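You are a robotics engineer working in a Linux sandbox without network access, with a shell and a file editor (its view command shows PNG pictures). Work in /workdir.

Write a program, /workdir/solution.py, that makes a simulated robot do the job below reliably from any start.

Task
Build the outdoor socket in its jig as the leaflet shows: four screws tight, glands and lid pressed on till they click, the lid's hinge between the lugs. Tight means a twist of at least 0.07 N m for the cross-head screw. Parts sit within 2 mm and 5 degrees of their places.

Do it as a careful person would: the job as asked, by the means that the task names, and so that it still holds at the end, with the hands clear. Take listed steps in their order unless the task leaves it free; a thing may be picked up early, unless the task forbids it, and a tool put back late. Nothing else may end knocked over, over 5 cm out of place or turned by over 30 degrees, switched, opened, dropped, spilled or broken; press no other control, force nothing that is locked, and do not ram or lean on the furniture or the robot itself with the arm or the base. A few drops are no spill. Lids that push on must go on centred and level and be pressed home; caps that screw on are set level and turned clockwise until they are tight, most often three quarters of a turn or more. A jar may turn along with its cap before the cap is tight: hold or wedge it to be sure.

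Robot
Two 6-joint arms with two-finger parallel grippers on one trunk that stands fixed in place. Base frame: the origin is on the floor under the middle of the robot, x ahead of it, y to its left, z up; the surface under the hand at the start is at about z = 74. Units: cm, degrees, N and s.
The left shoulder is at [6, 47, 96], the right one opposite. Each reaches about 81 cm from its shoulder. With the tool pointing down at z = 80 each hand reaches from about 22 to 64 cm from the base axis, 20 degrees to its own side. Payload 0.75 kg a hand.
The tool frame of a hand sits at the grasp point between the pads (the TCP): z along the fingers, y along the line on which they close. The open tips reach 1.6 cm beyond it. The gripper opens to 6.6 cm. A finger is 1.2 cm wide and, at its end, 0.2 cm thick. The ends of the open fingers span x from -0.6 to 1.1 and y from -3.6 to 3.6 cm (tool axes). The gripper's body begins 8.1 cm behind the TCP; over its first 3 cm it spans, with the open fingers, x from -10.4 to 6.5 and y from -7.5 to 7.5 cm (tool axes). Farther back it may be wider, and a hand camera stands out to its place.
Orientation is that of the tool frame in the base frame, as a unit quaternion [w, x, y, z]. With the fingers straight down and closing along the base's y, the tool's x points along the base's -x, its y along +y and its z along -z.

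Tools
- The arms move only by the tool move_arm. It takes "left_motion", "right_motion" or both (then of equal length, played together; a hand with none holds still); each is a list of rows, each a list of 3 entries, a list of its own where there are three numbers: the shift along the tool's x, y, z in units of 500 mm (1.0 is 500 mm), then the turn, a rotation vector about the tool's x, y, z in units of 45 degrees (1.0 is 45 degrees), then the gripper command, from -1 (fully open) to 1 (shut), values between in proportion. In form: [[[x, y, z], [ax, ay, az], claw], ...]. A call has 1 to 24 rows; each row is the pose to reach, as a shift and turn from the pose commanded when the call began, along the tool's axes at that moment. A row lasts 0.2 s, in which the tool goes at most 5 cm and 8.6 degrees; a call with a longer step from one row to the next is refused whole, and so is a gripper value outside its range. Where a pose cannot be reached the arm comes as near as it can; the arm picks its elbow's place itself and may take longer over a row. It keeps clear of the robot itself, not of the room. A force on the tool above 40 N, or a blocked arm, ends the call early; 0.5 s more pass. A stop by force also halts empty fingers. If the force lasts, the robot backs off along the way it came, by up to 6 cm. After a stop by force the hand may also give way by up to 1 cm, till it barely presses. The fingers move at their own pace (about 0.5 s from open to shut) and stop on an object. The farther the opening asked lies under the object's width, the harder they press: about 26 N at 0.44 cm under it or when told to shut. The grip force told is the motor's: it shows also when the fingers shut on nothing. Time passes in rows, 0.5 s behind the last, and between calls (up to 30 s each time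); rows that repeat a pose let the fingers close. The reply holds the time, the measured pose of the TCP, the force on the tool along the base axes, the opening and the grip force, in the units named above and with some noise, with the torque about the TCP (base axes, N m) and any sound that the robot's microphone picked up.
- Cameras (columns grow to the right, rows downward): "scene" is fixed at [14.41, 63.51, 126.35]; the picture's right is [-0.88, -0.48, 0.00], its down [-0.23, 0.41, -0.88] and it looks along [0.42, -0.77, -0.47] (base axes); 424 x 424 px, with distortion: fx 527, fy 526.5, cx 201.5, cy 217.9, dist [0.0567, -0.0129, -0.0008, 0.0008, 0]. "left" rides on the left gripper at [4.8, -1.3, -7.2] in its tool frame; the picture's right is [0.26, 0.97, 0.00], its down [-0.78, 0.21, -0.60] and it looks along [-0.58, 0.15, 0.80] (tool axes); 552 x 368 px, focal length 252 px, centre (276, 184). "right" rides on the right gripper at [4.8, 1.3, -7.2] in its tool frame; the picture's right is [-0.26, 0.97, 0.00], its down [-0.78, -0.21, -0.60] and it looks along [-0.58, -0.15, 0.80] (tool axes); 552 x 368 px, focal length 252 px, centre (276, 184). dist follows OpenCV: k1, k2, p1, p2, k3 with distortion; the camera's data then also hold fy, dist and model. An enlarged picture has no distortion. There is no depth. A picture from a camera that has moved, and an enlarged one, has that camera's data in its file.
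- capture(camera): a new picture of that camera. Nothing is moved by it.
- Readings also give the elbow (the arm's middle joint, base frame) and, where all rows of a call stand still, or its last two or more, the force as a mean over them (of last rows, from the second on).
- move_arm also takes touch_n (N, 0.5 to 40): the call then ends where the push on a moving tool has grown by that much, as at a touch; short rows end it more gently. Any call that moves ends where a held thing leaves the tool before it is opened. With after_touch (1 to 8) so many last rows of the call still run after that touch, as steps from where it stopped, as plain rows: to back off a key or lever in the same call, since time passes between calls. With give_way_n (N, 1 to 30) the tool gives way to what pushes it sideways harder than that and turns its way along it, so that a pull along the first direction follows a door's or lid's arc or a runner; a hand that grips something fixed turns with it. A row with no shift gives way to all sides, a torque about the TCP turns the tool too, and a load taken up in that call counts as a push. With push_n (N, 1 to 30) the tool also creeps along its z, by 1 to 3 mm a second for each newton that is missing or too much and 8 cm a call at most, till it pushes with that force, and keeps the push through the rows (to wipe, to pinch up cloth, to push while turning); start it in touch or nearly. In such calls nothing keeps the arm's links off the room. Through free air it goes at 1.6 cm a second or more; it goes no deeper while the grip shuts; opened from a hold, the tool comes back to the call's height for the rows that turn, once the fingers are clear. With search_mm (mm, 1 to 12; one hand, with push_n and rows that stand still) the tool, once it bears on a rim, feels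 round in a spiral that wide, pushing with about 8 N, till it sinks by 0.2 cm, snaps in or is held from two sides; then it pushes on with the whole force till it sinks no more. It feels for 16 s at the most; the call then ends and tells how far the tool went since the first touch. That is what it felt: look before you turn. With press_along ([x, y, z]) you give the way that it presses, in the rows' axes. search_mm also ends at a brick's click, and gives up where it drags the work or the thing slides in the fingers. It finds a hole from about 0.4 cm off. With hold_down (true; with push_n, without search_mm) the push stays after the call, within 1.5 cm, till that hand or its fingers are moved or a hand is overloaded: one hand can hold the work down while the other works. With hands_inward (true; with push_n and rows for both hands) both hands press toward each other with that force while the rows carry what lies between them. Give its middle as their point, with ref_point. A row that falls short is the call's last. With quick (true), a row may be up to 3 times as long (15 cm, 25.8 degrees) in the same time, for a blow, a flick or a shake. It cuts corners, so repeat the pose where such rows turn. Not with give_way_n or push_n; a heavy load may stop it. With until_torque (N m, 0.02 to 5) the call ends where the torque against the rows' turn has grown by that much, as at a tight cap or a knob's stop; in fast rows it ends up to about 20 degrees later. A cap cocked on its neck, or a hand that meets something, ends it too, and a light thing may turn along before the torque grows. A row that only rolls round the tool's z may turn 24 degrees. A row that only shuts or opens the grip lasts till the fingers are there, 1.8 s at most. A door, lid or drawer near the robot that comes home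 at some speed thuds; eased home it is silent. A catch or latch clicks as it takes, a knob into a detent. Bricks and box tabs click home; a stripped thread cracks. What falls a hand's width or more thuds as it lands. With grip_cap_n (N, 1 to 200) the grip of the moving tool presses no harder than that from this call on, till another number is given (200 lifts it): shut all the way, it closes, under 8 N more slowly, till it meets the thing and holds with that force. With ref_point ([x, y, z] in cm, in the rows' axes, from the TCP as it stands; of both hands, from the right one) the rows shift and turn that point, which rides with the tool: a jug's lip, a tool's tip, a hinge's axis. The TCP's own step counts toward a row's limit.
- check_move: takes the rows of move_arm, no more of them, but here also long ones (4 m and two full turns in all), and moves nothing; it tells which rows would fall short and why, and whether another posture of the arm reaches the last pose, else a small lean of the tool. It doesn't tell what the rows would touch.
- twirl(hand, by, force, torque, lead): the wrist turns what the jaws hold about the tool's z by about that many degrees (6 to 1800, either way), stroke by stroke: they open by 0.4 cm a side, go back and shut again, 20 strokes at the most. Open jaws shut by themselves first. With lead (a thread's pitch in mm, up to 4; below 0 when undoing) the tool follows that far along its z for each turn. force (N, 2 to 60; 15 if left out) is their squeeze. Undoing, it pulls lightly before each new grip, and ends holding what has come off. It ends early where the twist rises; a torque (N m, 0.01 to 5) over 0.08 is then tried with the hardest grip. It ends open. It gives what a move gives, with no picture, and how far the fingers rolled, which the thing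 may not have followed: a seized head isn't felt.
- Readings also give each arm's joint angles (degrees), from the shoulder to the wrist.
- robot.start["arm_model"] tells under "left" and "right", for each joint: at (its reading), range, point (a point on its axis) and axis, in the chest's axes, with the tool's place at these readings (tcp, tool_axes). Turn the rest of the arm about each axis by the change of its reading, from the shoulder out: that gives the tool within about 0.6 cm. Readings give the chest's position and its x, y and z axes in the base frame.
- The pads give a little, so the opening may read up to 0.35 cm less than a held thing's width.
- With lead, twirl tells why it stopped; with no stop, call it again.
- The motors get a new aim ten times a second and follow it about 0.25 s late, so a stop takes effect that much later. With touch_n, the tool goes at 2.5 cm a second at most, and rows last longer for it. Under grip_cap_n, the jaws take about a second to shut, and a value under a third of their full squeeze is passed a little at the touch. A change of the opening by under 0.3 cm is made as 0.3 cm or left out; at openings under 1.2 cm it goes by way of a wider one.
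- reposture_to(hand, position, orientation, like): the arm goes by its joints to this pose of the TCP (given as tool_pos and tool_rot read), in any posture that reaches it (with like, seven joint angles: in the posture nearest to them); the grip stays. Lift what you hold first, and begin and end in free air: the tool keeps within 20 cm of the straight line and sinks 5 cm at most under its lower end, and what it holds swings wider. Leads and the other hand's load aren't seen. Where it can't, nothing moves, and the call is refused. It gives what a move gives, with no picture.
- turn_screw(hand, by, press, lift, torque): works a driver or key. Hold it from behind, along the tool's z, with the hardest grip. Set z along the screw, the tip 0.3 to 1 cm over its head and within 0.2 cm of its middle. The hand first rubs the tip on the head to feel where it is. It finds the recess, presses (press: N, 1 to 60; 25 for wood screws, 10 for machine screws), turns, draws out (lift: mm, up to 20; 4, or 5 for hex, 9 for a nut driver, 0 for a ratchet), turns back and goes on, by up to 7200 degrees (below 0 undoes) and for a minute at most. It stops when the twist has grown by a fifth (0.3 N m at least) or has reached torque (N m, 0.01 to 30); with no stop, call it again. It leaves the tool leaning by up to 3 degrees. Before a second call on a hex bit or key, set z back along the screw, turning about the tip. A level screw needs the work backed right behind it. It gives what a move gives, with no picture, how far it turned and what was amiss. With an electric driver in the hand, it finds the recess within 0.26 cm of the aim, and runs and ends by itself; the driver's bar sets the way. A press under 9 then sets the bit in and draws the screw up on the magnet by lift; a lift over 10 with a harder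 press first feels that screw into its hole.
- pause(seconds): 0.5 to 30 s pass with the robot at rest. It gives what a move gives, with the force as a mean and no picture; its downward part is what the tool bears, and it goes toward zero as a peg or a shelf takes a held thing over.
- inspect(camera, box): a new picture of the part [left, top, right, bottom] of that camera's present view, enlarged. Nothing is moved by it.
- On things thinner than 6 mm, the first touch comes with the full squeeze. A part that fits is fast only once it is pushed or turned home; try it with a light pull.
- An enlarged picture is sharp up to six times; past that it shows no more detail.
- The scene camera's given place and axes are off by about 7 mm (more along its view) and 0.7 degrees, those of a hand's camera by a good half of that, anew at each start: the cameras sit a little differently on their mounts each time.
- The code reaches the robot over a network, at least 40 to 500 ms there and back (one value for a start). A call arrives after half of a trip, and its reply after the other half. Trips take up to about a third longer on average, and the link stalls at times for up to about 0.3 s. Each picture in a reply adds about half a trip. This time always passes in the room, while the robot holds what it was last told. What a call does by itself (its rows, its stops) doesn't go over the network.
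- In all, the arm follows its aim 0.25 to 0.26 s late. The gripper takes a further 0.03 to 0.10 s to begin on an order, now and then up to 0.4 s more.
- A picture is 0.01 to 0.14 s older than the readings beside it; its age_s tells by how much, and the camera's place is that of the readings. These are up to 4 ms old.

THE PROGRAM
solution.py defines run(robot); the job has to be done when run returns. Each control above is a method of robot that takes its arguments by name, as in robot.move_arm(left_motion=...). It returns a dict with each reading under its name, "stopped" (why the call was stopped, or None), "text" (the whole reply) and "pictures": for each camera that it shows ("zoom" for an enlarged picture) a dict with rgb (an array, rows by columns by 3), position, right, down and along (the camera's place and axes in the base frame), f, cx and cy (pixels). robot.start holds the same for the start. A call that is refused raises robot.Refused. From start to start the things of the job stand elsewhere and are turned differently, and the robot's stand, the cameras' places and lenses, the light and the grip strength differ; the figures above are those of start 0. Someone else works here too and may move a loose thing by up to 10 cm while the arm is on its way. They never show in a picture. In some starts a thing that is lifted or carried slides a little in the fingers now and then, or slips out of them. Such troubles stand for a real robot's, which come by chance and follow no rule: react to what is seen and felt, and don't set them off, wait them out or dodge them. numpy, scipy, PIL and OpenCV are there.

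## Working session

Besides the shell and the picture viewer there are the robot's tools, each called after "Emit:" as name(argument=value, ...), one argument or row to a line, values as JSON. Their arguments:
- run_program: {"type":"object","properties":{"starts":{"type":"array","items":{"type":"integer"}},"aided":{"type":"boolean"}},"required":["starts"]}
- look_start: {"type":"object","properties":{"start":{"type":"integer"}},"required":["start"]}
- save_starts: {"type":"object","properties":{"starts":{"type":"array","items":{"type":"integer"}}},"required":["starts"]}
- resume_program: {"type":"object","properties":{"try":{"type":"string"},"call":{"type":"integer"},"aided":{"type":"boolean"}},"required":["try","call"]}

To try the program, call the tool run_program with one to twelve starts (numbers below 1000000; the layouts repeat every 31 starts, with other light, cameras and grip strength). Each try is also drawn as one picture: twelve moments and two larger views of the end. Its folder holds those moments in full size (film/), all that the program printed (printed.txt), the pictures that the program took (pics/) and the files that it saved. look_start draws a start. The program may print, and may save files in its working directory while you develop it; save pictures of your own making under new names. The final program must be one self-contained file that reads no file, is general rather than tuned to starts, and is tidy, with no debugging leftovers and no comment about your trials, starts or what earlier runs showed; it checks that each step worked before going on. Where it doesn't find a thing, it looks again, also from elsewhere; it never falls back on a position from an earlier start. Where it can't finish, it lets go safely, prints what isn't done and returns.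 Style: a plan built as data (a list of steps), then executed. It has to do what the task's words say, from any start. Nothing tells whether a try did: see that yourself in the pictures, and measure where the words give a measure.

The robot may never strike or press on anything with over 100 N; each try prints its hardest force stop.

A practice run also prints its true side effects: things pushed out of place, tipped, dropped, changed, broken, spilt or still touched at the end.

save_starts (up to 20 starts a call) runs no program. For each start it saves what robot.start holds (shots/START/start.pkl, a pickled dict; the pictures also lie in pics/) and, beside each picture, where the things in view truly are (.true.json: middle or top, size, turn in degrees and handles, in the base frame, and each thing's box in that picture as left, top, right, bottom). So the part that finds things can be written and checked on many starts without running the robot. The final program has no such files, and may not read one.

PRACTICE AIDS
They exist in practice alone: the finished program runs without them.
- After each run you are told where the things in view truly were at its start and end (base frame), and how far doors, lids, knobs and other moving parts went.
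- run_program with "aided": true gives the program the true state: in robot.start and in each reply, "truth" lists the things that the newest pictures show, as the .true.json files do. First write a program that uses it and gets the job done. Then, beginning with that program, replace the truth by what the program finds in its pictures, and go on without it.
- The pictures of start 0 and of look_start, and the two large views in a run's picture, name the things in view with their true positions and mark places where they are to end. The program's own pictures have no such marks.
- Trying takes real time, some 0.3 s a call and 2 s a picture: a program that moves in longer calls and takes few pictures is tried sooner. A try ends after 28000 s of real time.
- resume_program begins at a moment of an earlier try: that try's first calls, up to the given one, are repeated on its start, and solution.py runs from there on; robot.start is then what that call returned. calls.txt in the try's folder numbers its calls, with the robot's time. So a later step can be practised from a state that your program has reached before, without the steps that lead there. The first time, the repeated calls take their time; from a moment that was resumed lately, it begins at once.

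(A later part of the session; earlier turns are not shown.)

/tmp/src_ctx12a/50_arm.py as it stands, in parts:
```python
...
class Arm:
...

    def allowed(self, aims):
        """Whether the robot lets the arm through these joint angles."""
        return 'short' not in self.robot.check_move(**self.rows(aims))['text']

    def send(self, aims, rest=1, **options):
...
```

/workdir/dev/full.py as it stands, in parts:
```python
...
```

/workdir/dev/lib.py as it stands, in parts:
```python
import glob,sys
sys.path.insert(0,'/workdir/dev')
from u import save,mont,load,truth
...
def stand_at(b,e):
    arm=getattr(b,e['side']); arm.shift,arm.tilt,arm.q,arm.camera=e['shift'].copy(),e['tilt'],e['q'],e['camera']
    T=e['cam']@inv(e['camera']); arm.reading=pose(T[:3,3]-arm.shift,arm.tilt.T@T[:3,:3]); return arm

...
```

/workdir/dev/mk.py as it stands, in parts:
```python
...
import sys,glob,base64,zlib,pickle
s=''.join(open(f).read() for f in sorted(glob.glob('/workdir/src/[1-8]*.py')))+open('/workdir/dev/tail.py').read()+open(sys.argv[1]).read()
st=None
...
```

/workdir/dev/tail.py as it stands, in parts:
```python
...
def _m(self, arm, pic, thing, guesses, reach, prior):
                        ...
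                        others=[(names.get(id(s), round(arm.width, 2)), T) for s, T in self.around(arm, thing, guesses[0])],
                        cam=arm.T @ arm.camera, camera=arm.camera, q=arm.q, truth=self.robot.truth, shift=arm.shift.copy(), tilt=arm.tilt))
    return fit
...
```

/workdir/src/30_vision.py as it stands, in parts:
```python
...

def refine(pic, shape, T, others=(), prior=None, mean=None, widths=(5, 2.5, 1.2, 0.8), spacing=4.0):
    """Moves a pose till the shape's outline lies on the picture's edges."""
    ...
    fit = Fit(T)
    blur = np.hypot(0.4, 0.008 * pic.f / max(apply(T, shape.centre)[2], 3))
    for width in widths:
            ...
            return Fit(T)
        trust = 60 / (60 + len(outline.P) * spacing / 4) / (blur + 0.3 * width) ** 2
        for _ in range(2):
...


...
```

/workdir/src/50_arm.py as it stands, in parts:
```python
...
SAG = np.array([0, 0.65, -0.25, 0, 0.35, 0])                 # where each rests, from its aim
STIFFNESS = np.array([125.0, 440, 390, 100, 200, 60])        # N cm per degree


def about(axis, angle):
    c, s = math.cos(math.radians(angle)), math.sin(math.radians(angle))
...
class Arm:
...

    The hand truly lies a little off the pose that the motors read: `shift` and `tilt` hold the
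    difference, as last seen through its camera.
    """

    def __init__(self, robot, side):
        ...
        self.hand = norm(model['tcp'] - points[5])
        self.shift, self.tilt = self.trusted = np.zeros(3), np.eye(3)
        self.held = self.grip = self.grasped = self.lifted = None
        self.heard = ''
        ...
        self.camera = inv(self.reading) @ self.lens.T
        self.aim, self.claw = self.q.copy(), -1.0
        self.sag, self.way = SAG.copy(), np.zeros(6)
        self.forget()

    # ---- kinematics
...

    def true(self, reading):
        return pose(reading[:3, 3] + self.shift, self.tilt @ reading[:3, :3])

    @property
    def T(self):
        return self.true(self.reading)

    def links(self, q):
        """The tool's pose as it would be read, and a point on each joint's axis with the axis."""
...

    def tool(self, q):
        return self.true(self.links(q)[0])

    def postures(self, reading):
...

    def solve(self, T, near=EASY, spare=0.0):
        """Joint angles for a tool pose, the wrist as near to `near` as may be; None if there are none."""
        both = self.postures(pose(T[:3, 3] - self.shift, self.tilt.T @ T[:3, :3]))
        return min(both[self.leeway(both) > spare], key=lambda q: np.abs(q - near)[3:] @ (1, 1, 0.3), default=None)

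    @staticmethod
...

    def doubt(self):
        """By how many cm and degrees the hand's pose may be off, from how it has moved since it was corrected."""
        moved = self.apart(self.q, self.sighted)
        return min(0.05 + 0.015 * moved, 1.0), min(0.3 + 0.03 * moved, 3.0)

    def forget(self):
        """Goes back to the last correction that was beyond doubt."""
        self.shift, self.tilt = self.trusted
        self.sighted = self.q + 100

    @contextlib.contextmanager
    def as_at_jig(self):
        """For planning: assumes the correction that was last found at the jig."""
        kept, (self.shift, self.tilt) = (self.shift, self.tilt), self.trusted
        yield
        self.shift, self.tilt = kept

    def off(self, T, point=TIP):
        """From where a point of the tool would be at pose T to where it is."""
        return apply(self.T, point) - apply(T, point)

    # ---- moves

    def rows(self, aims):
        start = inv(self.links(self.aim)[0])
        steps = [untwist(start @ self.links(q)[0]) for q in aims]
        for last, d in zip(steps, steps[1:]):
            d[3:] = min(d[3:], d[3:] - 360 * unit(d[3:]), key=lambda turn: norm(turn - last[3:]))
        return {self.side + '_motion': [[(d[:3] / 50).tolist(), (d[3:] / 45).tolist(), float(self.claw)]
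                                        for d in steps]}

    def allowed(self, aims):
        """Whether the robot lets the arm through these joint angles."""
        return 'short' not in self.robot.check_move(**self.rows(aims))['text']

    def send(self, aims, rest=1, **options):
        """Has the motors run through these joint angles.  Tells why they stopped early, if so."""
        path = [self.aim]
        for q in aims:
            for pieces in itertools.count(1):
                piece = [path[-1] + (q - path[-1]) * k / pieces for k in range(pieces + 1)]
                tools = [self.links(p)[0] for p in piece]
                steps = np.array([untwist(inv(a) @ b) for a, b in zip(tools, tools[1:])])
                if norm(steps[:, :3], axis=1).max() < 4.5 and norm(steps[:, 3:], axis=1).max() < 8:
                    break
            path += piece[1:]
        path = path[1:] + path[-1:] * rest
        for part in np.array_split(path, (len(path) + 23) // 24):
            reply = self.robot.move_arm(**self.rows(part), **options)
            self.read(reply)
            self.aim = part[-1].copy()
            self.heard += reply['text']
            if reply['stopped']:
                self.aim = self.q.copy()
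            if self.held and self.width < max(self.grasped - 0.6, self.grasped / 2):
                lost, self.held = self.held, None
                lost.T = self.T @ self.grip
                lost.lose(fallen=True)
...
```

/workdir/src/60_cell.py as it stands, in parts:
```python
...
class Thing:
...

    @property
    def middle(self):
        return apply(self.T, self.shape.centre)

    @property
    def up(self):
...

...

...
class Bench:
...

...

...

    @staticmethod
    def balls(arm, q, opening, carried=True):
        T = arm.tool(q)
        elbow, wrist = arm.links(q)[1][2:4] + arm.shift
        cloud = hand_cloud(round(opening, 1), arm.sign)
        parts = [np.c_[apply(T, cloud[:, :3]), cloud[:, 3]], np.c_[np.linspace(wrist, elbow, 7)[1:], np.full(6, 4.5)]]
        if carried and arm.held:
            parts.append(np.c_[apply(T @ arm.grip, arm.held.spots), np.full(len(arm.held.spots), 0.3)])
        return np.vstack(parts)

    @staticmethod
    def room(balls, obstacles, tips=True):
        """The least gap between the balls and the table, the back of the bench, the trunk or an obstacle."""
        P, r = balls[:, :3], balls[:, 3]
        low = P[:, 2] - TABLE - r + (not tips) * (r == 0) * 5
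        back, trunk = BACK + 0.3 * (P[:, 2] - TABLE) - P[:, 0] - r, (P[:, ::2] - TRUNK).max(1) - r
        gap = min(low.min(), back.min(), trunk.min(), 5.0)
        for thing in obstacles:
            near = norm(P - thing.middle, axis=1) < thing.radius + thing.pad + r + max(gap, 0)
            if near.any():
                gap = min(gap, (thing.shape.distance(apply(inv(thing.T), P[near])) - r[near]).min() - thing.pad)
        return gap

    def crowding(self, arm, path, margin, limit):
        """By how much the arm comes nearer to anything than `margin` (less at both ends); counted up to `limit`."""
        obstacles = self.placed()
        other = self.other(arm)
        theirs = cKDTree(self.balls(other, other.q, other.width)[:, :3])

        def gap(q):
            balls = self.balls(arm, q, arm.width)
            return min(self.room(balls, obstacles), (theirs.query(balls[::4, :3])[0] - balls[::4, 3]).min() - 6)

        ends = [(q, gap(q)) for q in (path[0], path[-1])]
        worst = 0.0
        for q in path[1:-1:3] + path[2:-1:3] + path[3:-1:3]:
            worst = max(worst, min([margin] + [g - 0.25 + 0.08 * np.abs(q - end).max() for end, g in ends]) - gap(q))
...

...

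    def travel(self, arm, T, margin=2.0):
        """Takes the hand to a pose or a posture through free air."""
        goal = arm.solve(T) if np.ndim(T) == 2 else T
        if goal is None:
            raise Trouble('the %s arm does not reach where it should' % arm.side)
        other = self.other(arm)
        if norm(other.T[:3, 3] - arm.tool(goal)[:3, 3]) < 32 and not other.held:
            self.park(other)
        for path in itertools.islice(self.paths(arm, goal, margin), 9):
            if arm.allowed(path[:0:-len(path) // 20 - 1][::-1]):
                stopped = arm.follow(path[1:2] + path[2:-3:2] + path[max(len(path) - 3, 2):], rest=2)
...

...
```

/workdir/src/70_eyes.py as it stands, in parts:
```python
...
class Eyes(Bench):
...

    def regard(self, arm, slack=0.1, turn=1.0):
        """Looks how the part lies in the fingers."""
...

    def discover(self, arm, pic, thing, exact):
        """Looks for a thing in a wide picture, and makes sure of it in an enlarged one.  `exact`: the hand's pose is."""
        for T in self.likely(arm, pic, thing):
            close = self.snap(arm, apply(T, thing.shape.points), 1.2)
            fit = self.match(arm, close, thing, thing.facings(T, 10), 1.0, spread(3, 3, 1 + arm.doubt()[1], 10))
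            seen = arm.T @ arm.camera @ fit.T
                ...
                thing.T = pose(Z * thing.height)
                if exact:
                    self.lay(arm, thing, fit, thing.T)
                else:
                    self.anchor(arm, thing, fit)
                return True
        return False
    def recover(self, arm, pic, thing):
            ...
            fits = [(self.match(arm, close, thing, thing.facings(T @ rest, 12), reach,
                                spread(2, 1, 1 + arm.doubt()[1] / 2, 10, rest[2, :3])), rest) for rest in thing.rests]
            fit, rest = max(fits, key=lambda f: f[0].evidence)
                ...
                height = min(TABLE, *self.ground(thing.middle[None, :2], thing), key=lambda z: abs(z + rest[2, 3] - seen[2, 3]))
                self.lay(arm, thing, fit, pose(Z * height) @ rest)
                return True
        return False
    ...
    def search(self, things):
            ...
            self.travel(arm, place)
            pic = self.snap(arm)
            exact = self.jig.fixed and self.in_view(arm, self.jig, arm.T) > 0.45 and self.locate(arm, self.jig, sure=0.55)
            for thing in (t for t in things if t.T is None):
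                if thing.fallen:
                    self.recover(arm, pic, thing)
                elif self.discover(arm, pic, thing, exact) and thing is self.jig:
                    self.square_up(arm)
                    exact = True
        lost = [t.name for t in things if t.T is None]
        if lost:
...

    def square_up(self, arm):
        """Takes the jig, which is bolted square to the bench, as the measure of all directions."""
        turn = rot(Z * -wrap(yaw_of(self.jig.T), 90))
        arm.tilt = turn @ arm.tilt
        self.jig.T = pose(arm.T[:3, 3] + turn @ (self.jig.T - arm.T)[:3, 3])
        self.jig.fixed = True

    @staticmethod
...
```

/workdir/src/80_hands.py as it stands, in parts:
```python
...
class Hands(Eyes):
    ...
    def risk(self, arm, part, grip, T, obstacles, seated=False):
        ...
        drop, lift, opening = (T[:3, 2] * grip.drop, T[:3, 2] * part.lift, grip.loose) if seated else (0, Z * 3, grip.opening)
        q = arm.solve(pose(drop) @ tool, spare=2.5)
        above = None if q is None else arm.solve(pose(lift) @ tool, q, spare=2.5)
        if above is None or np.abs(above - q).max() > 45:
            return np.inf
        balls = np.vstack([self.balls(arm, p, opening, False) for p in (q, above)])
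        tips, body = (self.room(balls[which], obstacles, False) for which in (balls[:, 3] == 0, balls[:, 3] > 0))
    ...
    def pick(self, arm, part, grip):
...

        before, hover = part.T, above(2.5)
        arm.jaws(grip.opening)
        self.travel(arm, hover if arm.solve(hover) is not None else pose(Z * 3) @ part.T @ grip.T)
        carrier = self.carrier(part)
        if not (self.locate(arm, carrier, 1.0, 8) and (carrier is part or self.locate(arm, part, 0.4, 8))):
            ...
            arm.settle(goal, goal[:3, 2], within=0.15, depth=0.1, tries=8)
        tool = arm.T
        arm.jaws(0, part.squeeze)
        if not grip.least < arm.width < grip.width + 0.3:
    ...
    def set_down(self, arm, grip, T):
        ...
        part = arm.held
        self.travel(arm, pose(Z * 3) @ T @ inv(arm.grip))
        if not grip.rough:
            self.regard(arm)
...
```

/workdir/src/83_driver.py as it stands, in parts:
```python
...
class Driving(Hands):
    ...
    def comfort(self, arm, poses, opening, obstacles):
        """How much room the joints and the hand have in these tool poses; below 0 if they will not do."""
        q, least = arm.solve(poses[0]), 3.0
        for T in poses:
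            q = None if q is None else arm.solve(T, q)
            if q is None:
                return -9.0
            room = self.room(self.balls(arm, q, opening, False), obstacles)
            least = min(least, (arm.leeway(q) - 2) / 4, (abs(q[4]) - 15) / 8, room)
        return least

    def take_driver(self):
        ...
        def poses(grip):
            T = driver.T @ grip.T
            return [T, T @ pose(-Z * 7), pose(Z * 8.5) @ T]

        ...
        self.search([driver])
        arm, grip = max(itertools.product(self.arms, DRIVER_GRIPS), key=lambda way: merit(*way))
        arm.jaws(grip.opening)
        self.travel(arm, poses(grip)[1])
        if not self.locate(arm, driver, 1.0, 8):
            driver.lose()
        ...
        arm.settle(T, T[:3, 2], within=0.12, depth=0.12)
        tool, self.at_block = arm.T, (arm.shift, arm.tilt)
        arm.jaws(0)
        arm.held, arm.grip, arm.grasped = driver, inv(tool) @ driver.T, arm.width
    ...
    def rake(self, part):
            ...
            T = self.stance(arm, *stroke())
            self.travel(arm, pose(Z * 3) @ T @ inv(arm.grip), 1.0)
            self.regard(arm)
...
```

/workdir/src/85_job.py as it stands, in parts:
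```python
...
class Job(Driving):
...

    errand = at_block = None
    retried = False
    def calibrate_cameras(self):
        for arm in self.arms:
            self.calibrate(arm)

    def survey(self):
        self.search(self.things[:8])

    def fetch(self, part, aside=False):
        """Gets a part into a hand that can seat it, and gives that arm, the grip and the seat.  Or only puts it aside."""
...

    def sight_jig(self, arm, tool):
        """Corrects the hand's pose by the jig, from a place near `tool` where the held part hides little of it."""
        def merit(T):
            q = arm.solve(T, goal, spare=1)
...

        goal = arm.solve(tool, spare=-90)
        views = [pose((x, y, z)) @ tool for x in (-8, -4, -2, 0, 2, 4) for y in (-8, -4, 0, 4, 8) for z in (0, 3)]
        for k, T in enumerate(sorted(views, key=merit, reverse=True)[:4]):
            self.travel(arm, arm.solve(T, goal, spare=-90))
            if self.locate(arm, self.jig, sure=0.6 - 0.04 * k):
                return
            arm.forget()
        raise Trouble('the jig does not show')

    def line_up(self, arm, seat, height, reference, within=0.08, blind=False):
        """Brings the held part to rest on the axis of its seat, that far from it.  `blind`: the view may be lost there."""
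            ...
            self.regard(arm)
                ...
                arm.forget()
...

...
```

```bash
cd /workdir && cp -r src /tmp/src_ctx13a && cat > /tmp/ed1.py <<'EOF'
import sys; sys.path.insert(0,'/workdir/dev')
from ed import sub
A='src/50_arm.py'
sub(A,'''STIFFNESS = np.array([125.0, 440, 390, 100, 200, 60])        # N cm per degree
''','''STIFFNESS = np.array([125.0, 440, 390, 100, 200, 60])        # N cm per degree
# How far the readings may be off: for each joint, for the shoulder's place, and for what is left over at the tool.
ERRORS = np.array([0.7, 0.6, 0.6, 2.0, 1.6, 2.5, 0.6, 0.6, 0.2, 0.06, 0.06, 0.06, 0.25, 0.25, 0.25])
''')
sub(A,'''    The hand truly lies a little off the pose that the motors read: `shift` and `tilt` hold the
    difference, as last seen through its camera.
''','''    The hand truly lies a little off the pose that the motors read.  A Kalman filter learns the
    `errors` behind that from what its camera sees.
''')
sub(A,'''        self.shift, self.tilt = self.trusted = np.zeros(3), np.eye(3)
''','''        self.errors, self.covariance = np.zeros(len(ERRORS)), np.diag(ERRORS ** 2)
''')
sub(A,'''        self.aim, self.claw = self.q.copy(), -1.0
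        self.sag, self.way = SAG.copy(), np.zeros(6)
        self.forget()
''','''        self.aim, self.sighted, self.claw = self.q.copy(), self.q, -1.0
        self.sag, self.way = SAG.copy(), np.zeros(6)
''')
sub(A,'''    def true(self, reading):
        return pose(reading[:3, 3] + self.shift, self.tilt @ reading[:3, :3])

    @property
    def T(self):
        return self.true(self.reading)

''','''    @property
    def T(self):
        return self.tool(self.q)

''')
sub(A,'''    def tool(self, q):
        return self.true(self.links(q)[0])
''','''    def true_links(self, q):
        T, points, axes = self.links(q + self.errors[:6])
        return pose(self.errors[6:9]) @ T @ twist(self.errors[9:]), points + self.errors[6:9], axes

    def tool(self, q):
        return self.true_links(q)[0]
''')
sub(A,'''    def solve(self, T, near=EASY, spare=0.0):
        """Joint angles for a tool pose, the wrist as near to `near` as may be; None if there are none."""
        both = self.postures(pose(T[:3, 3] - self.shift, self.tilt.T @ T[:3, :3]))
        return min(both[self.leeway(both) > spare], key=lambda q: np.abs(q - near)[3:] @ (1, 1, 0.3), default=None)
''','''    def true_postures(self, T):
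        return self.postures(pose(-self.errors[6:9]) @ T @ twist(-self.errors[9:])) - self.errors[:6]

    def solve(self, T, near=EASY, spare=0.0):
        """Joint angles for a tool pose, the wrist as near to `near` as may be; None if there are none."""
        both = self.true_postures(T)
        return min(both[self.leeway(both) > spare], key=lambda q: np.abs(q - near)[3:] @ (1, 1, 0.3), default=None)

    def through(self, poses, spare=0.0):
        """Joint angles for tool poses that lie near each other, all with the wrist bent the same way; None if there are none."""
        def strain(way):
            return np.abs(way[0] - EASY)[3:] @ (1, 1, 0.3) + 100 * max(3 - self.leeway(way).min(), 0)

        ways = np.stack([self.true_postures(T) for T in poses], 1)
        good = (self.leeway(ways).min(1) > spare) & (np.abs(ways - ways[:, :1]).max((1, 2)) < 45)
        return min(ways[good], key=strain, default=None)
''')
sub(A,'''    def doubt(self):
        """By how many cm and degrees the hand's pose may be off, from how it has moved since it was corrected."""
        moved = self.apart(self.q, self.sighted)
        return min(0.05 + 0.015 * moved, 1.0), min(0.3 + 0.03 * moved, 3.0)

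    def forget(self):
        """Goes back to the last correction that was beyond doubt."""
        self.shift, self.tilt = self.trusted
        self.sighted = self.q + 100

    @contextlib.contextmanager
    def as_at_jig(self):
        """For planning: assumes the correction that was last found at the jig."""
        kept, (self.shift, self.tilt) = (self.shift, self.tilt), self.trusted
        yield
        self.shift, self.tilt = kept

    def off(self, T, point=TIP):
        """From where a point of the tool would be at pose T to where it is."""
        return apply(self.T, point) - apply(T, point)
''','''    def off(self, T, point=TIP):
        """From where a point of the tool would be at pose T to where it is."""
        return apply(self.T, point) - apply(T, point)

    # ---- errors of the readings

    def slopes(self, frame, q):
        """How each error shifts and turns a frame that rides with the tool, in that frame's own axes."""
        T, points, axes = self.true_links(q)
        turns = np.vstack([axes, np.zeros((6, 3)), T[:3, :3].T])
        shifts = np.radians(np.cross(turns, frame[:3, 3] - np.vstack([points, np.tile(T[:3, 3], (9, 1))])))
        shifts[6:12] = np.vstack([np.eye(3), T[:3, :3].T])
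        return np.hstack([shifts @ frame[:3, :3], turns @ frame[:3, :3]]).T

    def doubt(self, frame, q=None):
        """Covariance of the pose in which the hand will find a frame of the room."""
        H = self.slopes(frame, self.q if q is None else q)
        return H @ self.covariance @ H.T

    def age(self):
        """What is left over at the tool holds only near the posture in which it was seen."""
        kept = np.r_[np.full(9, 0.99995), np.full(6, 0.85 * math.exp(-self.apart(self.q, self.sighted) / 40))]
        self.covariance = self.covariance * np.outer(kept, kept) + np.diag((1 - kept ** 2) * ERRORS ** 2)
        self.errors, self.sighted = self.errors * kept, self.q

    def forget(self):
        self.covariance = self.covariance + np.diag(0.05 * ERRORS ** 2)

    def correct(self, seen, noise, known, loose):
        """Learns from a thing that is `seen` in the tool's frame and `known` in the room, each with its covariance.

        Gives the thing's likeliest pose.
        """
        before, P = self.errors, self.covariance
        for _ in range(3):
            H = self.slopes(self.T @ seen, self.q)
            miss = untwist(inv(self.T @ seen) @ known) + H @ (self.errors - before)
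            weight = inv(H @ P @ H.T + noise + loose)
            self.errors = before + P @ H.T @ weight @ miss
        self.covariance = P - P @ H.T @ weight @ H @ P
        print('    chi %.1f' % (miss @ weight @ miss), miss.round(2), np.sqrt(np.diag(noise)).round(2), self.errors[:9].round(1))  # DEV
        return known @ twist(-loose @ weight @ miss)
''')
C='src/60_cell.py'
sub(C,'''        T = arm.tool(q)
        elbow, wrist = arm.links(q)[1][2:4] + arm.shift
''','''        T, (_, _, elbow, wrist, _, _), _ = arm.true_links(q)
''')
sub(C,'''        goal = arm.solve(T) if np.ndim(T) == 2 else T
        if goal is None:
            raise Trouble('the %s arm does not reach where it should' % arm.side)
''','''        way = [T] if np.ndim(T) == 1 else arm.through([T, *onward])
        if way is None:
            raise Trouble('the %s arm does not reach where it should' % arm.side)
        goal = way[0]
''')
sub(C,'''    def travel(self, arm, T, margin=2.0):
        """Takes the hand to a pose or a posture through free air."""''','''    def travel(self, arm, T, *onward, margin=2.0):
        """Takes the hand through free air to a posture, or to a pose from which it can go `onward` to others."""''')
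E='src/70_eyes.py'
s=open(E).read()
a=s.index('    @staticmethod\n    def anchor'); b=s.index('    def regard')
s=s[:a]+'''    @staticmethod
    def play(thing, slack, turn):
        """Covariance of a thing's pose, if it may have slid by `slack` and turned by `turn`."""
        sway = 0.1 if thing.fixed else 6 if thing.fallen else 1
        return inv(spread(slack / 2 + 0.01, 0.04 * sway, 0.4 * sway, turn / 2 + 0.05, thing.up))

    def anchor(self, arm, thing, fit):
        """Corrects the arm by what is known of a thing's pose, and a loose thing's pose by the arm."""
        seen, noise = arm.camera @ fit.T, inv(fit.info + 1e-4 * np.eye(6))
        if thing.fixed:
            arm.correct(seen, noise, thing.T, self.play(thing, 0, 0))
        else:
            now = arm.T @ seen
            known = levelled(pose(np.r_[now[:2, 3], thing.T[2, 3]], now), thing.up)
            thing.put(arm.correct(seen, noise, known, self.play(thing, 40, 100)))

    def locate(self, arm, thing, slack=0.0, turn=0.0):
        """Looks at a thing that should lie within `slack` cm and `turn` degrees of where it is thought to."""
        arm.age()
        doubt = arm.doubt(thing.T)
        reach = 3 * blur(doubt) + slack
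        pic = self.snap(arm, apply(thing.T, thing.look.points), reach + 0.2)
        dot = not thing.period and abs(thing.up[2]) > 0.9          # it shows neither a turn nor its distance
        yaws = [0] if dot else np.arange(-(turn // 8), turn // 8 + 1) * 8
        fit = self.match(arm, pic, thing, thing.spun(thing.T, yaws), reach, inv(3 * doubt + self.play(thing, slack, turn)))
        sure = 0.4 if dot else min(0.36 + 0.08 * reach, SURE) if thing.fixed else SURE
        found = fit.score > sure and fit.count > (20 if dot else 40)
        if found and dot:
            eye = arm.T @ arm.camera
            sight = eye[:3, :3] @ fit.T[:3, 3]
            thing.put(pose(eye[:3, 3] + sight * (thing.T - eye)[2, 3] / sight[2], thing.T))
        elif found:
            self.anchor(arm, thing, fit)
        return found

'''+s[b:]
open(E,'w').write(s)
sub(E,'''    def discover(self, arm, pic, thing, exact):
        """Looks for a thing in a wide picture, and makes sure of it in an enlarged one.  `exact`: the hand's pose is."""''','''    def discover(self, arm, pic, thing):
        """Looks for a thing in a wide picture, and makes sure of it in an enlarged one."""''')
sub(E,'''1.0, spread(3, 3, 1 + arm.doubt()[1], 10))''','''1.0, inv(3 * arm.doubt(T) + inv(spread(3, 3, 1, 10))))''')
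sub(E,'''                if exact:
                    self.lay(arm, thing, fit, thing.T)
                else:
                    self.anchor(arm, thing, fit)
                return True''','''                if thing is self.jig:
                    self.square_up(arm, fit)
                else:
                    self.anchor(arm, thing, fit)
                return True''')
sub(E,'''spread(2, 1, 1 + arm.doubt()[1] / 2, 10, rest[2, :3])), rest)''','''spread(2, 1, 1.5, 10, rest[2, :3])), rest)''')
sub(E,'''                self.lay(arm, thing, fit, pose(Z * height) @ rest)
''','''                thing.T = pose(Z * height) @ rest
                self.anchor(arm, thing, fit)
''')
sub(E,'''            pic = self.snap(arm)
            exact = self.jig.fixed and self.in_view(arm, self.jig, arm.T) > 0.45 and self.locate(arm, self.jig, sure=0.55)
            for thing in (t for t in things if t.T is None):
                if thing.fallen:
                    self.recover(arm, pic, thing)
                elif self.discover(arm, pic, thing, exact) and thing is self.jig:
                    self.square_up(arm)
                    exact = True
''','''            arm.age()
            if self.jig.fixed and self.in_view(arm, self.jig, arm.T) > 0.45:
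                self.locate(arm, self.jig)
            pic = self.snap(arm)
            for thing in (t for t in things if t.T is None):
                (self.recover if thing.fallen else self.discover)(arm, pic, thing)
''')
sub(E,'''    def square_up(self, arm):
        """Takes the jig, which is bolted square to the bench, as the measure of all directions."""
        turn = rot(Z * -wrap(yaw_of(self.jig.T), 90))
        arm.tilt = turn @ arm.tilt
        self.jig.T = pose(arm.T[:3, 3] + turn @ (self.jig.T - arm.T)[:3, 3])
        self.jig.fixed = True
''','''    def square_up(self, arm, fit):
        """Takes the jig, which is bolted square to the bench, as the measure of all places and directions."""
        seen, self.jig.fixed = arm.camera @ fit.T, True
        found = arm.correct(seen, inv(fit.info), flat(*(arm.T @ seen)[:2, 3], PLATE), self.play(self.jig, 40, 0))
        self.jig.T = flat(*found[:2, 3], PLATE)
''')
sub('src/30_vision.py','''def refine(pic''','''def blur(covariance):
    """By how many cm a pose with that covariance is uncertain."""
    return math.sqrt(np.linalg.eigvalsh(covariance[:3, :3])[-1])


def refine(pic''')
sub('src/30_vision.py','''    blur = np.hypot(0.4,''','''    haze = np.hypot(0.4,''')
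sub('src/30_vision.py','''(blur + 0.3 * width)''','''(haze + 0.3 * width)''')
H='src/80_hands.py'
sub(H,'''        q = arm.solve(pose(drop) @ tool, spare=2.5)
        above = None if q is None else arm.solve(pose(lift) @ tool, q, spare=2.5)
        if above is None or np.abs(above - q).max() > 45:
            return np.inf
''','''        way = arm.through([pose(lift) @ tool, pose(drop) @ tool], spare=2.5)
        if way is None:
            return np.inf
        above, q = way
''')
sub(H,'''        for arm in self.arms:
            with arm.as_at_jig() if seated else contextlib.nullcontext():
                for grip, T in itertools.product(ways, poses):
                    risk = self.risk(arm, part, grip, T, obstacles, seated)
                    if risk < found.get((arm, grip), (np.inf,))[0]:
                        found[arm, grip] = risk, T
''','''        for arm, grip, T in itertools.product(self.arms, ways, poses):
            risk = self.risk(arm, part, grip, T, obstacles, seated)
            if risk < found.get((arm, grip), (np.inf,))[0]:
                found[arm, grip] = risk, T
''')
sub(H,'''        before, hover = part.T, above(2.5)
        arm.jaws(grip.opening)
        self.travel(arm, hover if arm.solve(hover) is not None else pose(Z * 3) @ part.T @ grip.T)
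''','''        before, onward = part.T, [part.T @ grip.T, pose(Z * 3) @ part.T @ grip.T]
        arm.jaws(grip.opening)
        self.travel(arm, onward[1] if arm.through([above(2.5), *onward]) is None else above(2.5), *onward)
''')
sub(H,'''        self.travel(arm, pose(Z * 3) @ T @ inv(arm.grip))
''','''        self.travel(arm, pose(Z * 3) @ T @ inv(arm.grip), T @ inv(arm.grip))
''')
D='src/83_driver.py'
sub(D,'''        tool, self.at_block = arm.T, (arm.shift, arm.tilt)
''','''        tool = arm.T
''')
sub(D,'''pose(Z * 3) @ T @ inv(arm.grip), 1.0)''','''pose(Z * 3) @ T @ inv(arm.grip), margin=1.0)''')
J='src/85_job.py'
sub(J,'    errand = at_block = None','    errand = None')
sub(J,'''    def survey(self):
        self.search(self.things[:8])
''','''    def calibrate_arms(self):
        """Finds the jig and looks at it from several places."""
        self.search([self.jig])
        for side, position, heading, lean in LOOKOUTS:
            arm, T = getattr(self, side), pose(position, pointing(heading, lean))
            if self.in_view(arm, self.jig, T) > 0.7 and blur(arm.doubt(self.jig.T, arm.solve(T))) > 0.2:
                self.travel(arm, T)
                self.locate(arm, self.jig)

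    def survey(self):
        self.search(self.things[:8])
''')
sub(J,'''    def sight_jig(self, arm, tool):
        """Corrects the hand's pose by the jig, from a place near `tool` where the held part hides little of it."""
''','''    def sight_jig(self, arm, goal):
        """Unless the arm is known well in that posture, corrects it from one nearby where the held part hides little of the jig."""
''')
sub(J,'''        goal = arm.solve(tool, spare=-90)
        views = [pose((x, y, z)) @ tool for x in (-8, -4, -2, 0, 2, 4) for y in (-8, -4, 0, 4, 8) for z in (0, 3)]
        for k, T in enumerate(sorted(views, key=merit, reverse=True)[:4]):
            self.travel(arm, arm.solve(T, goal, spare=-90))
            if self.locate(arm, self.jig, sure=0.6 - 0.04 * k):
                return
            arm.forget()
        raise Trouble('the jig does not show')
''','''        views = [pose(shift) @ arm.tool(goal) for shift in itertools.product((-8, -4, -2, 0, 2, 4), range(-8, 9, 4), (0, 3, 7))]
        for T in sorted(views, key=merit, reverse=True)[:4]:
            print('  doubt %.2f' % blur(arm.doubt(self.jig.T, goal)))  # DEV
            if blur(arm.doubt(self.jig.T, goal)) > 0.16 and merit(T) > -np.inf:
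                self.travel(arm, arm.solve(T, goal))
                if not self.locate(arm, self.jig):
                    arm.forget()
''')
sub(J,'''    def line_up(self, arm, seat, height, reference, within=0.08, blind=False):
        """Brings the held part to rest on the axis of its seat, that far from it.  `blind`: the view may be lost there."""''','''    def line_up(self, arm, seat, height, reference, within=0.08):
        """Brings the held part to rest on the axis of its seat, that far from it."""''')
sub(J,'''            if not self.locate(arm, reference, sure=0.45) and not (blind and arm.doubt()[0] < 0.3):
                arm.forget()
''','''            if not self.locate(arm, reference) and blur(arm.doubt(seat)) > 0.2:
''')
sub(J,'''        tool = seat @ pose(Z * part.lift) @ inv(arm.grip)
        self.sight_jig(arm, tool)
        self.travel(arm, tool)
''','''        poses = [seat @ pose(Z * height) @ inv(arm.grip) for height in (part.lift, grip.drop)]
        way = arm.through(poses)
        if way is not None:
            self.sight_jig(arm, way[0])
        self.travel(arm, *poses)
''')
s=open(J).read().replace(', sure=0.45)',')').replace(', 0.04, blind=True)',', 0.04)').replace("        arm.shift, arm.tilt = self.at_block\n",""); open(J,'w').write(s)
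sub('src/88_plan.py',"""    ('find the jig, the parts and the driver', Job.survey),""","""    ('find the jig and see how the arms read', Job.calibrate_arms),
    ('find the parts and the driver', Job.survey),""")
sub('dev/tail.py',"shift=arm.shift.copy(), tilt=arm.tilt))","errors=arm.errors.copy(), P=arm.covariance, info=fit.info, count=fit.count, evidence=fit.evidence))")
sub('dev/lib.py',"""arm.shift,arm.tilt,arm.q,arm.camera=e['shift'].copy(),e['tilt'],e['q'],e['camera']
    T=e['cam']@inv(e['camera']); arm.reading=pose(T[:3,3]-arm.shift,arm.tilt.T@T[:3,:3]); return arm""","""arm.errors,arm.covariance,arm.q,arm.camera=e['errors'].copy(),e['P'],e['q'],e['camera']
    arm.reading=arm.links(arm.q)[0]; return arm""")
EOF
python3 /tmp/ed1.py && grep -n "shift\b.*arm\|arm.shift\|arm.tilt\|\.true(" src/*.py dev/t_plan.py; cat dev/t_plan.py | head -60; dev/g.sh 058_start9 5 'CHECK|TROUBLE' 6 | cut -c1-500
```

```text
src/83_driver.py:56:            poses = [pose(shift) @ T @ inv(arm.grip) for shift in (Z * 5, Z * 0, stroke)]
src/85_job.py:81:        views = [pose(shift) @ arm.tool(goal) for shift in itertools.product((-8, -4, -2, 0, 2, 4), range(-8, 9, 4), (0, 3, 7))]
import sys; sys.path.insert(0,'/workdir/dev')
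from lib import *
class Rb: pass
N={'stand':'screw stand','electric driver':'electric cross screwdriver','box':'large socket box','insert':'large socket insert','lid':'large socket lid','gasket':'large gasket','terminal strip':'terminal strip'}
J={s:(50.4,-5) for s in range(31)}; J.update({3:(55.4,-10),8:(55.4,-10),9:(50.4,-15),15:(50.4,-15),30:(50.4,-15),11:(50.4,-10),25:(55.4,-5),28:(55.4,-5)})
def world(s):
    rb=Rb(); rb.start=load(s); b=Job(rb); tr={t['name']:t for t in truth(s)}
    b.jig.T=flat(*J[s],PLATE); b.jig.fixed=True
    for t in b.things[1:8]:
        x=tr[N[t.name]]; t.put(flat(*x["centre"][:2],t.height,x['yaw']+90*(t is not b.strip)))
    return b
def order(b): return (b.box,b.strip,*b.glands,b.gasket,b.insert,*b.screws,b.lid)
def seat(b,p):
    p.T=b.jig.T@p.seat
    for th in b.things: th.hold([h for h in th.holds if th is not p and h[0] is not p])
def upto(s,n):
    b=world(s)
    for p in order(b)[:n]: seat(b,p)
    return b
if __name__=='__main__':
  only=os.environ.get('ONLY','')
  for s in map(int,sys.argv[1:]):
    b=world(s)
    for p in order(b):
        out='%2d %-6s'%(s,p.name[:6] if 'screw' not in p.name else 'scr'+p.name[-1])
        for k in range(4) if any(o in p.name for o in only.split(',')) else ():
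            t0=time.time()
            r=b.plan(p)
            if not r:
                out+=' FAIL at %s'%p.T[:2,3].round(0)
                if b.carrier(p) is p and k<2: c=b.clearing(b.right,p); out+=' rake to %s %.0fs'%(c.round(0),time.time()-t0); p.T=pose(c-p.middle)@p.T; continue
                break
            arm,g,goal,last=r; out+=' [%.1f]'%b.risk(arm,p,g,p.T,b.placed(p))
            z=(goal@g.T)[:3,2]
            out+=' | %s L%d%s z%.2f d%.1f ->(%.0f %.0f) z%s r%.1f %.0fs'%(arm.side[0],g.lean,('F' if g.flipped else 'n')+'R'*g.rough,apply(g.T,TIP)[2],g.drop,*goal[:2,3],z.round(1),b.risk(arm,p,g,goal,b.placed(p),last),time.time()-t0)
            p.T=goal
            for th in b.things: th.hold([h for h in th.holds if th is not p and h[0] is not p])
            if last: break
        seat(b,p)
        if len(out)>10: print(out,flush=True)
== 058_start9
  [222] CHECK right hand would fall short: row 10, 11, 12, 15, 16, 17 (row 10: joint 6 at its end (1 is at the shoulder); short by 1.0 cm and 45.0 degrees; another postur
TROUBLE in 5 press in the right gland : there is no free way for the right arm
  [234] CHECK right hand would fall short: row 10, 11, 12, 15, 16 (row 10: joint 6 at its end (1 is at the shoulder); short by 1.2 cm and 46.0 degrees; another posture of
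TROUBLE in 5 press in the right gland : there is no free way for the right arm
  [277] CHECK right hand would fall short: row 9, 10, 11, 12, 13, 14, 15, 16, 17, 18 (row 9: joint 6 at its end (1 is at the shoulder); short by 0.8 cm and 57.0 degrees; 
TROUBLE in 5 press in the right gland : there is no free way for the right arm
```

```bash
cd /workdir && export OMP_NUM_THREADS=1 OPENBLAS_NUM_THREADS=1 && cat > /tmp/ed2.py <<'EOF'
import sys; sys.path.insert(0,'/workdir/dev')
from ed import sub
A='src/50_arm.py'
sub(A,'''    def allowed(self, aims):
        """Whether the robot lets the arm through these joint angles."""
        return 'short' not in self.robot.check_move(**self.rows(aims))['text']
''','''    def allowed(self, path):
        """Whether the robot lets the arm along a path, which it is told most closely where the wrist is nearly straight."""
        length = np.cumsum([1 + 40 / (abs(q[4]) + 4) for q in path])
        marks = np.unique(np.searchsorted(length, np.linspace(0, length[-1], 25)[1:]))
        return 'short' not in self.robot.check_move(**self.rows([path[k] for k in marks]))['text']
''')
C='src/60_cell.py'
sub(C,'''margin), 9):
            if arm.allowed(path[:0:-len(path) // 20 - 1][::-1]):''','''margin), 12):
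            if arm.allowed(path[1:]):''')
D='src/83_driver.py'
sub(D,'''        q, least = arm.solve(poses[0]), 3.0
        for T in poses:
            q = None if q is None else arm.solve(T, q)
            if q is None:
                return -9.0
            room = self.room(self.balls(arm, q, opening, False), obstacles)
            least = min(least, (arm.leeway(q) - 2) / 4, (abs(q[4]) - 15) / 8, room)
        return least
''','''        way = arm.through(poses)
        if way is None:
            return -9.0
        return min(min(3.0, (arm.leeway(q) - 2) / 4, (abs(q[4]) - 15) / 8, self.room(self.balls(arm, q, opening, False), obstacles))
                   for q in way)
''')
sub(D,'''        arm, grip = max(itertools.product(self.arms, DRIVER_GRIPS), key=lambda way: merit(*way))
        arm.jaws(grip.opening)
        self.travel(arm, poses(grip)[1])
''','''        arm = min(self.arms, key=lambda arm: norm(arm.shoulder - driver.middle))
        grip = max(DRIVER_GRIPS, key=lambda grip: merit(arm, grip))
        arm.jaws(grip.opening)
        self.travel(arm, *poses(grip))
''')
sub(D,"return [T, T @ pose(-Z * 7), pose(Z * 8.5) @ T]","return [T @ pose(-Z * 7), T, pose(Z * 8.5) @ T]")
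EOF
python3 /tmp/ed2.py && python3 dev/mk.py dev/full.py && time python3 dev/t_plan.py 9 2>&1 | cut -c1-200
```

```text
 9 box    [0.5] | l L0F z3.90 d0.0 ->(32 -0) z[ 0.  0. -1.] r0.5 1s [0.5] | r L0F z3.90 d0.0 ->(50 -15) z[ 0.  0. -1.] r0.9 1s
 9 termin [0.5] | l L0F z1.17 d0.7 ->(29 3) z[ 0.  0. -1.] r0.5 1s [0.5] | r L0F z1.17 d0.7 ->(50 -15) z[ 0.  0. -1.] r1.2 1s
 9 right  [1.9] | r L37F z0.84 d0.0 ->(50 -18) z[ 0.3  0.8 -0.5] r5.4 3s
 9 left g [1.2] | r L30n z0.60 d0.0 ->(29 -3) z[-0.5  0.1 -0.9] r0.8 2s [1.8] | l L37F z0.84 d0.0 ->(50 -12) z[ 0.3 -0.8 -0.5] r3.9 3s
 9 gasket [1.1] | l L8n z-0.15 d0.3 ->(32 0) z[ 0.1  0.  -1. ] r0.7 1s [0.5] | r L0F z-0.15 d0.3 ->(50 -15) z[ 0.  0. -1.] r1.4 1s
 9 insert [0.5] | r L0F z0.75 d0.0 ->(50 -15) z[ 0.  0. -1.] r0.9 1s
 9 scr1   [0.9] | r L8n z-0.40 d0.4 ->(53 -13) z[ 0.1  0.1 -1. ] r1.7 2s
 9 scr2   [1.0] | r L15n z-0.40 d0.4 ->(53 -17) z[ 0.   0.3 -1. ] r1.3 2s
 9 scr3   [1.2] | r L22n z-0.40 d0.4 ->(48 -13) z[ 0.3 -0.3 -0.9] r1.0 2s
 9 scr4   [1.2] | r L8n z-0.40 d0.4 ->(48 -17) z[ 0.1  0.1 -1. ] r1.1 2s
 9 lid    FAIL at [59. -5.] rake to [58.  0. 75.] 1s [1.4] | l L36F z0.35 d0.0 ->(35 0) z[-0.3 -0.5 -0.8] r0.9 1s [0.5] | r L0F z0.35 d0.0 ->(50 -15) z[ 0.  0. -1.] r1.0 1s
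real	0m25.662s
user	0m25.508s
sys	0m0.068s
```

Emit:
run_program(
  starts=[9,19,27,12],
  aided=true,
)

```text
start 9: the program ran to its end; ended at 1832 s after 1076 calls; force stops 0; side effects: none; picture: runs/059_start9/film.png
truly, at the start (base frame, cm): large socket box middle [41.6, 6.7, 76.5], turned -118.0 degrees; terminal strip middle [46.5, 25.5, 74.7], turned -41.0 degrees; large gasket middle [55.6, 13.3, 75.4], turned -114.0 degrees; large socket insert middle [34.9, -15.0, 76.2], turned 78.0 degrees; large cable gland middle [43.4, -31.7, 75.5], turned 57.0 degrees; large cable gland middle [39.5, -37.7, 75.5], turned 57.0 degrees; cross-head screw middle [40.9, -27.8, 75.2], turned 57.0 degrees; cross-head screw middle [38.9, -30.9, 75.2], turned 57.0 degrees; cross-head screw middle [37.0, -33.9, 75.2], turned 57.0 degrees; cross-head screw middle [35.0, -36.9, 75.2], turned 57.0 degrees; large socket lid middle [59.2, -4.6, 74.6], turned 54.0 degrees; electric cross screwdriver middle [57.5, -32.9, 89.9], turned -88.0 degrees; way bar (green end pushed in: it drives in; red: o middle [57.0, -32.9, 84.8], slid to 0.5 (shut -0.5, open 0.5); screw stand middle [39.7, -33.6, 74.6], turned -123.0 degrees; cross screwdriver middle [57.8, -41.2, 84.1], turned -88.0 degrees; gasket rest middle [55.6, 13.3, 74.6], turned -114.0 degrees
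truly, at the end (base frame, cm): large socket box middle [50.4, -15.0, 77.9], turned 90.0 degrees; large gasket middle [50.4, -14.9, 80.5], turned -90.0 degrees; large socket insert middle [50.5, -14.9, 79.9], turned -90.0 degrees; large cable gland middle [50.4, -11.7, 77.3], turned 180.0 degrees; large cable gland middle [50.4, -18.3, 77.3], turned 180.0 degrees; cross-head screw middle [52.7, -12.7, 80.4], turned -171.0 degrees; cross-head screw middle [52.7, -17.3, 80.4], turned 145.0 degrees; cross-head screw middle [48.1, -12.7, 80.4], turned -70.0 degrees; cross-head screw middle [48.1, -17.3, 80.4], turned 51.0 degrees; large socket lid middle [50.4, -14.9, 81.6], turned -88.0 degrees; spring clip middle [45.4, 33.4, 77.7], turned -90.0 degrees; electric cross screwdriver middle [56.7, -32.9, 89.9], turned -101.0 degrees; spring clip middle [45.4, 37.8, 77.7], turned -90.0 degrees; screw stand middle [40.2, -33.2, 74.6], turned -124.0 degrees; pillar thumb nut middle [45.4, 42.2, 76.7], turned 90.0 degrees; way bar (green end pushed in: it drives in; red: o middle [56.2, -32.9, 84.8], slid to 0.5 (shut -0.5, open 0.5)
truly, parts that move: way bar (green end pushed in: it drives in; red: o slides from -5 (shut) to 5 (open) mm: 5 at the start, 5 to 5 on the way, 5 at the end; electric cross screwdriver shaft turns from 0 (shut) to 360 (open) degrees: -0 at the start, -9528.6 to -0 on the way, -9527.7 at the end
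TROUBLE in 12 stand screw 3 in its hole : the screw 3 does not show in its place
ALL DONE

start 19: the program ran to its end; ended at 1993 s after 1118 calls; force stops 1, the hardest at 54 N; side effects: os rack power is still touched; picture: runs/059_start19/film.png
truly, at the start (base frame, cm): large socket box middle [39.6, 9.2, 76.5], turned 72.0 degrees; terminal strip middle [50.0, 10.8, 74.7], turned -69.0 degrees; large gasket middle [43.9, 32.4, 75.4], turned -105.0 degrees; large socket insert middle [34.0, -5.7, 76.2], turned 160.0 degrees; large cable gland middle [45.4, -20.5, 75.5], turned 60.0 degrees; large cable gland middle [41.9, -26.7, 75.5], turned 60.0 degrees; cross-head screw middle [42.7, -16.8, 75.2], turned 60.0 degrees; cross-head screw middle [40.9, -20.0, 75.2], turned 60.0 degrees; cross-head screw middle [39.1, -23.1, 75.2], turned 60.0 degrees; cross-head screw middle [37.3, -26.2, 75.2], turned 60.0 degrees; large socket lid middle [61.8, 6.3, 74.6], turned -27.0 degrees; electric cross screwdriver middle [60.0, -21.7, 89.9], turned -86.0 degrees; way bar (green end pushed in: it drives in; red: o middle [59.5, -21.7, 84.8], slid to 0.5 (shut -0.5, open 0.5); screw stand middle [41.9, -22.7, 74.6], turned -120.0 degrees; cross screwdriver middle [60.8, -30.0, 84.1], turned -86.0 degrees; electric cross screwdriver shaft middle [60.1, -21.7, 79.5], turned to -0.0 degrees (shut 0.0, open 360.0)
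truly, at the end (base frame, cm): large socket box middle [50.4, -5.0, 77.9], turned 90.0 degrees; terminal strip middle [50.4, -5.0, 76.4], turned 179.0 degrees; large gasket middle [50.4, -5.0, 80.5], turned 90.0 degrees; large socket insert middle [50.5, -5.0, 79.9], turned -90.0 degrees; large cable gland middle [50.4, -1.8, 77.3], turned 0.0 degrees; large socket lid middle [63.3, 7.9, 74.6], turned -24.0 degrees; electric cross screwdriver middle [57.0, -22.4, 96.9], turned -94.0 degrees; way bar (green end pushed in: it drives in; red: o middle [56.5, -22.4, 91.9], slid to 0.5 (shut -0.5, open 0.5); electric cross screwdriver shaft middle [56.9, -22.5, 86.5], turned to -11806.4 degrees (shut 0.0, open 360.0); cross screwdriver middle [59.5, -30.4, 84.1], turned -74.0 degrees; tool block middle [58.3, -26.5, 77.5], turned -74.0 degrees; screw stand middle [42.1, -22.2, 74.6], turned -121.0 degrees; gasket rest middle [43.8, 32.3, 74.6], turned -104.0 degrees; spring clip middle [45.4, 43.4, 77.7], turned -90.0 degrees; spring clip middle [45.4, 47.8, 77.7], turned -90.0 degrees; outdoor socket leaflet middle [80.7, 2.7, 87.3], turned -87.0 degrees
truly, parts that move: way bar (green end pushed in: it drives in; red: o slides from -5 (shut) to 5 (open) mm: 5 at the start, 5 to 5 on the way, 5 at the end; electric cross screwdriver shaft turns from 0 (shut) to 360 (open) degrees: -0 at the start, -11806.4 to 1 on the way, -11806.4 at the end
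TROUBLE in 19 press the lid on : the right arm was stopped on its way: stopped in row 11 (right hand): the arm was blocked; the commanded pose is now the measured one
TROUBLE in 19 press the lid on : the right arm cannot go straight to where it should
TROUBLE in 19 press the lid on : the right arm was stopped on its way: stopped in row 5 (right hand): the force on the tool passed its limit at 54 N (the readings are from after the stop); the commanded pose is now the measured one
TROUBLE in 19 press the lid on : the driver does not go into the tool block

start 27: the program ran to its end; ended at 2492 s after 1397 calls; force stops 0; side effects: none; picture: runs/059_start27/film.png
truly, at the start (base frame, cm): large socket box middle [33.8, 13.8, 76.5], turned 65.0 degrees; terminal strip middle [62.8, -10.8, 74.7], turned 36.0 degrees; large gasket middle [59.6, 31.1, 75.4], turned -99.0 degrees; large socket insert middle [39.4, -3.4, 76.2], turned -38.0 degrees; large cable gland middle [44.3, -20.1, 75.5], turned 86.0 degrees; large cable gland middle [43.8, -27.3, 75.5], turned 86.0 degrees; cross-head screw middle [40.3, -18.0, 75.2], turned 86.0 degrees; cross-head screw middle [40.0, -21.6, 75.2], turned 86.0 degrees; cross-head screw middle [39.7, -25.2, 75.2], turned 86.0 degrees; cross-head screw middle [39.5, -28.8, 75.2], turned 86.0 degrees; large socket lid middle [46.9, 17.9, 74.6], turned 146.0 degrees; electric cross screwdriver middle [58.8, -20.9, 89.9], turned -74.0 degrees; screw stand middle [42.0, -23.6, 74.6], turned -94.0 degrees; way bar (green end pushed in: it drives in; red: o middle [58.4, -21.0, 84.8], slid to 0.5 (shut -0.5, open 0.5); electric cross screwdriver shaft middle [58.9, -20.9, 79.5], turned to -0.0 degrees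 (shut 0.0, open 360.0); cross screwdriver middle [61.2, -28.9, 84.1], turned -74.0 degrees
truly, at the end (base frame, cm): large socket box middle [50.4, -5.0, 77.9], turned 90.0 degrees; terminal strip middle [50.4, -4.9, 76.4], turned -180.0 degrees; large gasket middle [50.4, -5.0, 80.5], turned 180.0 degrees; large socket insert middle [50.5, -5.0, 79.9], turned -90.0 degrees; large cable gland middle [50.5, -1.7, 77.3], turned 0.0 degrees; large cable gland middle [50.4, -8.2, 77.3], turned 0.0 degrees; cross-head screw middle [52.7, -2.7, 80.4], turned -165.0 degrees; cross-head screw middle [52.7, -7.3, 80.4], turned -140.0 degrees; cross-head screw middle [48.2, -2.7, 80.4], turned 150.0 degrees; cross-head screw middle [48.1, -7.2, 80.4], turned 61.0 degrees; large socket lid middle [50.4, -5.0, 81.6], turned -90.0 degrees; electric cross screwdriver middle [56.2, -21.8, 89.9], turned -84.0 degrees; screw stand middle [41.9, -23.4, 74.6], turned -96.0 degrees; spring clip middle [45.4, 43.4, 77.7], turned -90.0 degrees; way bar (green end pushed in: it drives in; red: o middle [55.7, -21.9, 84.8], slid to 0.5 (shut -0.5, open 0.5); spring clip middle [45.4, 47.8, 77.7], turned -90.0 degrees
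truly, parts that move: way bar (green end pushed in: it drives in; red: o slides from -5 (shut) to 5 (open) mm: 5 at the start, 5 to 5 on the way, 5 at the end; electric cross screwdriver shaft turns from 0 (shut) to 360 (open) degrees: -0 at the start, -9846.5 to -0 on the way, -9842.9 at the end
TROUBLE in 4 lay the terminal strip into the box : there is no free way for the right arm
TROUBLE in 4 lay the terminal strip into the box : there is no free way for the right arm
TROUBLE in 11 stand screw 2 in its hole : screw 2 does not go into its hole
ALL DONE

start 12: the program ran to its end; ended at 1512 s after 910 calls; force stops 0; side effects: none; picture: runs/059_start12/film.png
truly, at the start (base frame, cm): large socket box middle [38.4, -6.4, 76.5], turned -95.0 degrees; terminal strip middle [57.0, 5.2, 74.7], turned -121.0 degrees; large gasket middle [36.1, 21.7, 75.4], turned -87.0 degrees; large socket insert middle [38.8, 9.2, 76.2], turned -34.0 degrees; large cable gland middle [50.4, -20.4, 75.5], turned 85.0 degrees; large cable gland middle [49.7, -27.6, 75.5], turned 85.0 degrees; cross-head screw middle [46.4, -18.2, 75.2], turned 85.0 degrees; cross-head screw middle [46.0, -21.8, 75.2], turned 85.0 degrees; cross-head screw middle [45.4, -29.0, 75.2], turned 85.0 degrees; large socket lid middle [48.8, 25.8, 74.6], turned -80.0 degrees; gasket rest middle [36.1, 21.7, 74.6], turned -87.0 degrees; electric cross screwdriver middle [60.2, -22.3, 89.9], turned -96.0 degrees; screw stand middle [48.1, -23.9, 74.6], turned -95.0 degrees; way bar (green end pushed in: it drives in; red: o middle [59.8, -22.3, 84.8], slid to 0.5 (shut -0.5, open 0.5); cross screwdriver middle [59.4, -30.6, 84.1], turned -96.0 degrees; electric cross screwdriver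 shaft middle [60.3, -22.3, 79.5], turned to -0.0 degrees (shut 0.0, open 360.0)
truly, at the end (base frame, cm): large socket box middle [50.5, -5.0, 77.9], turned -90.0 degrees; terminal strip middle [50.5, -5.0, 76.4], turned -180.0 degrees; large gasket middle [50.4, -5.0, 80.5], turned -90.0 degrees; large socket insert middle [50.5, -5.0, 79.9], turned -90.0 degrees; large cable gland middle [50.5, -1.8, 77.3], turned 0.0 degrees; large cable gland middle [50.5, -8.3, 77.3], turned 0.0 degrees; cross-head screw middle [52.7, -2.7, 80.4], turned -77.0 degrees; cross-head screw middle [52.7, -7.3, 80.4], turned -19.0 degrees; cross-head screw middle [48.2, -2.7, 80.4], turned -27.0 degrees; cross-head screw middle [48.2, -7.3, 80.4], turned -104.0 degrees; large socket lid middle [50.4, -5.0, 81.6], turned -91.0 degrees; gasket rest middle [36.1, 21.7, 74.6], turned -87.0 degrees; spring clip middle [45.4, 43.4, 77.7], turned -90.0 degrees; electric cross screwdriver middle [60.0, -22.1, 89.9], turned -96.0 degrees; cross screwdriver middle [59.3, -30.7, 84.1], turned -95.0 degrees; spring clip middle [45.4, 47.8, 77.7], turned -90.0 degrees
truly, parts that move: way bar (green end pushed in: it drives in; red: o slides from -5 (shut) to 5 (open) mm: 5 at the start, 5 to 5 on the way, 5 at the end; electric cross screwdriver shaft turns from 0 (shut) to 360 (open) degrees: -0 at the start, -9573.5 to -0 on the way, -9572.8 at the end
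TROUBLE in 17 drive screw 3 tight : screw 3 did not run in tight
ALL DONE
```

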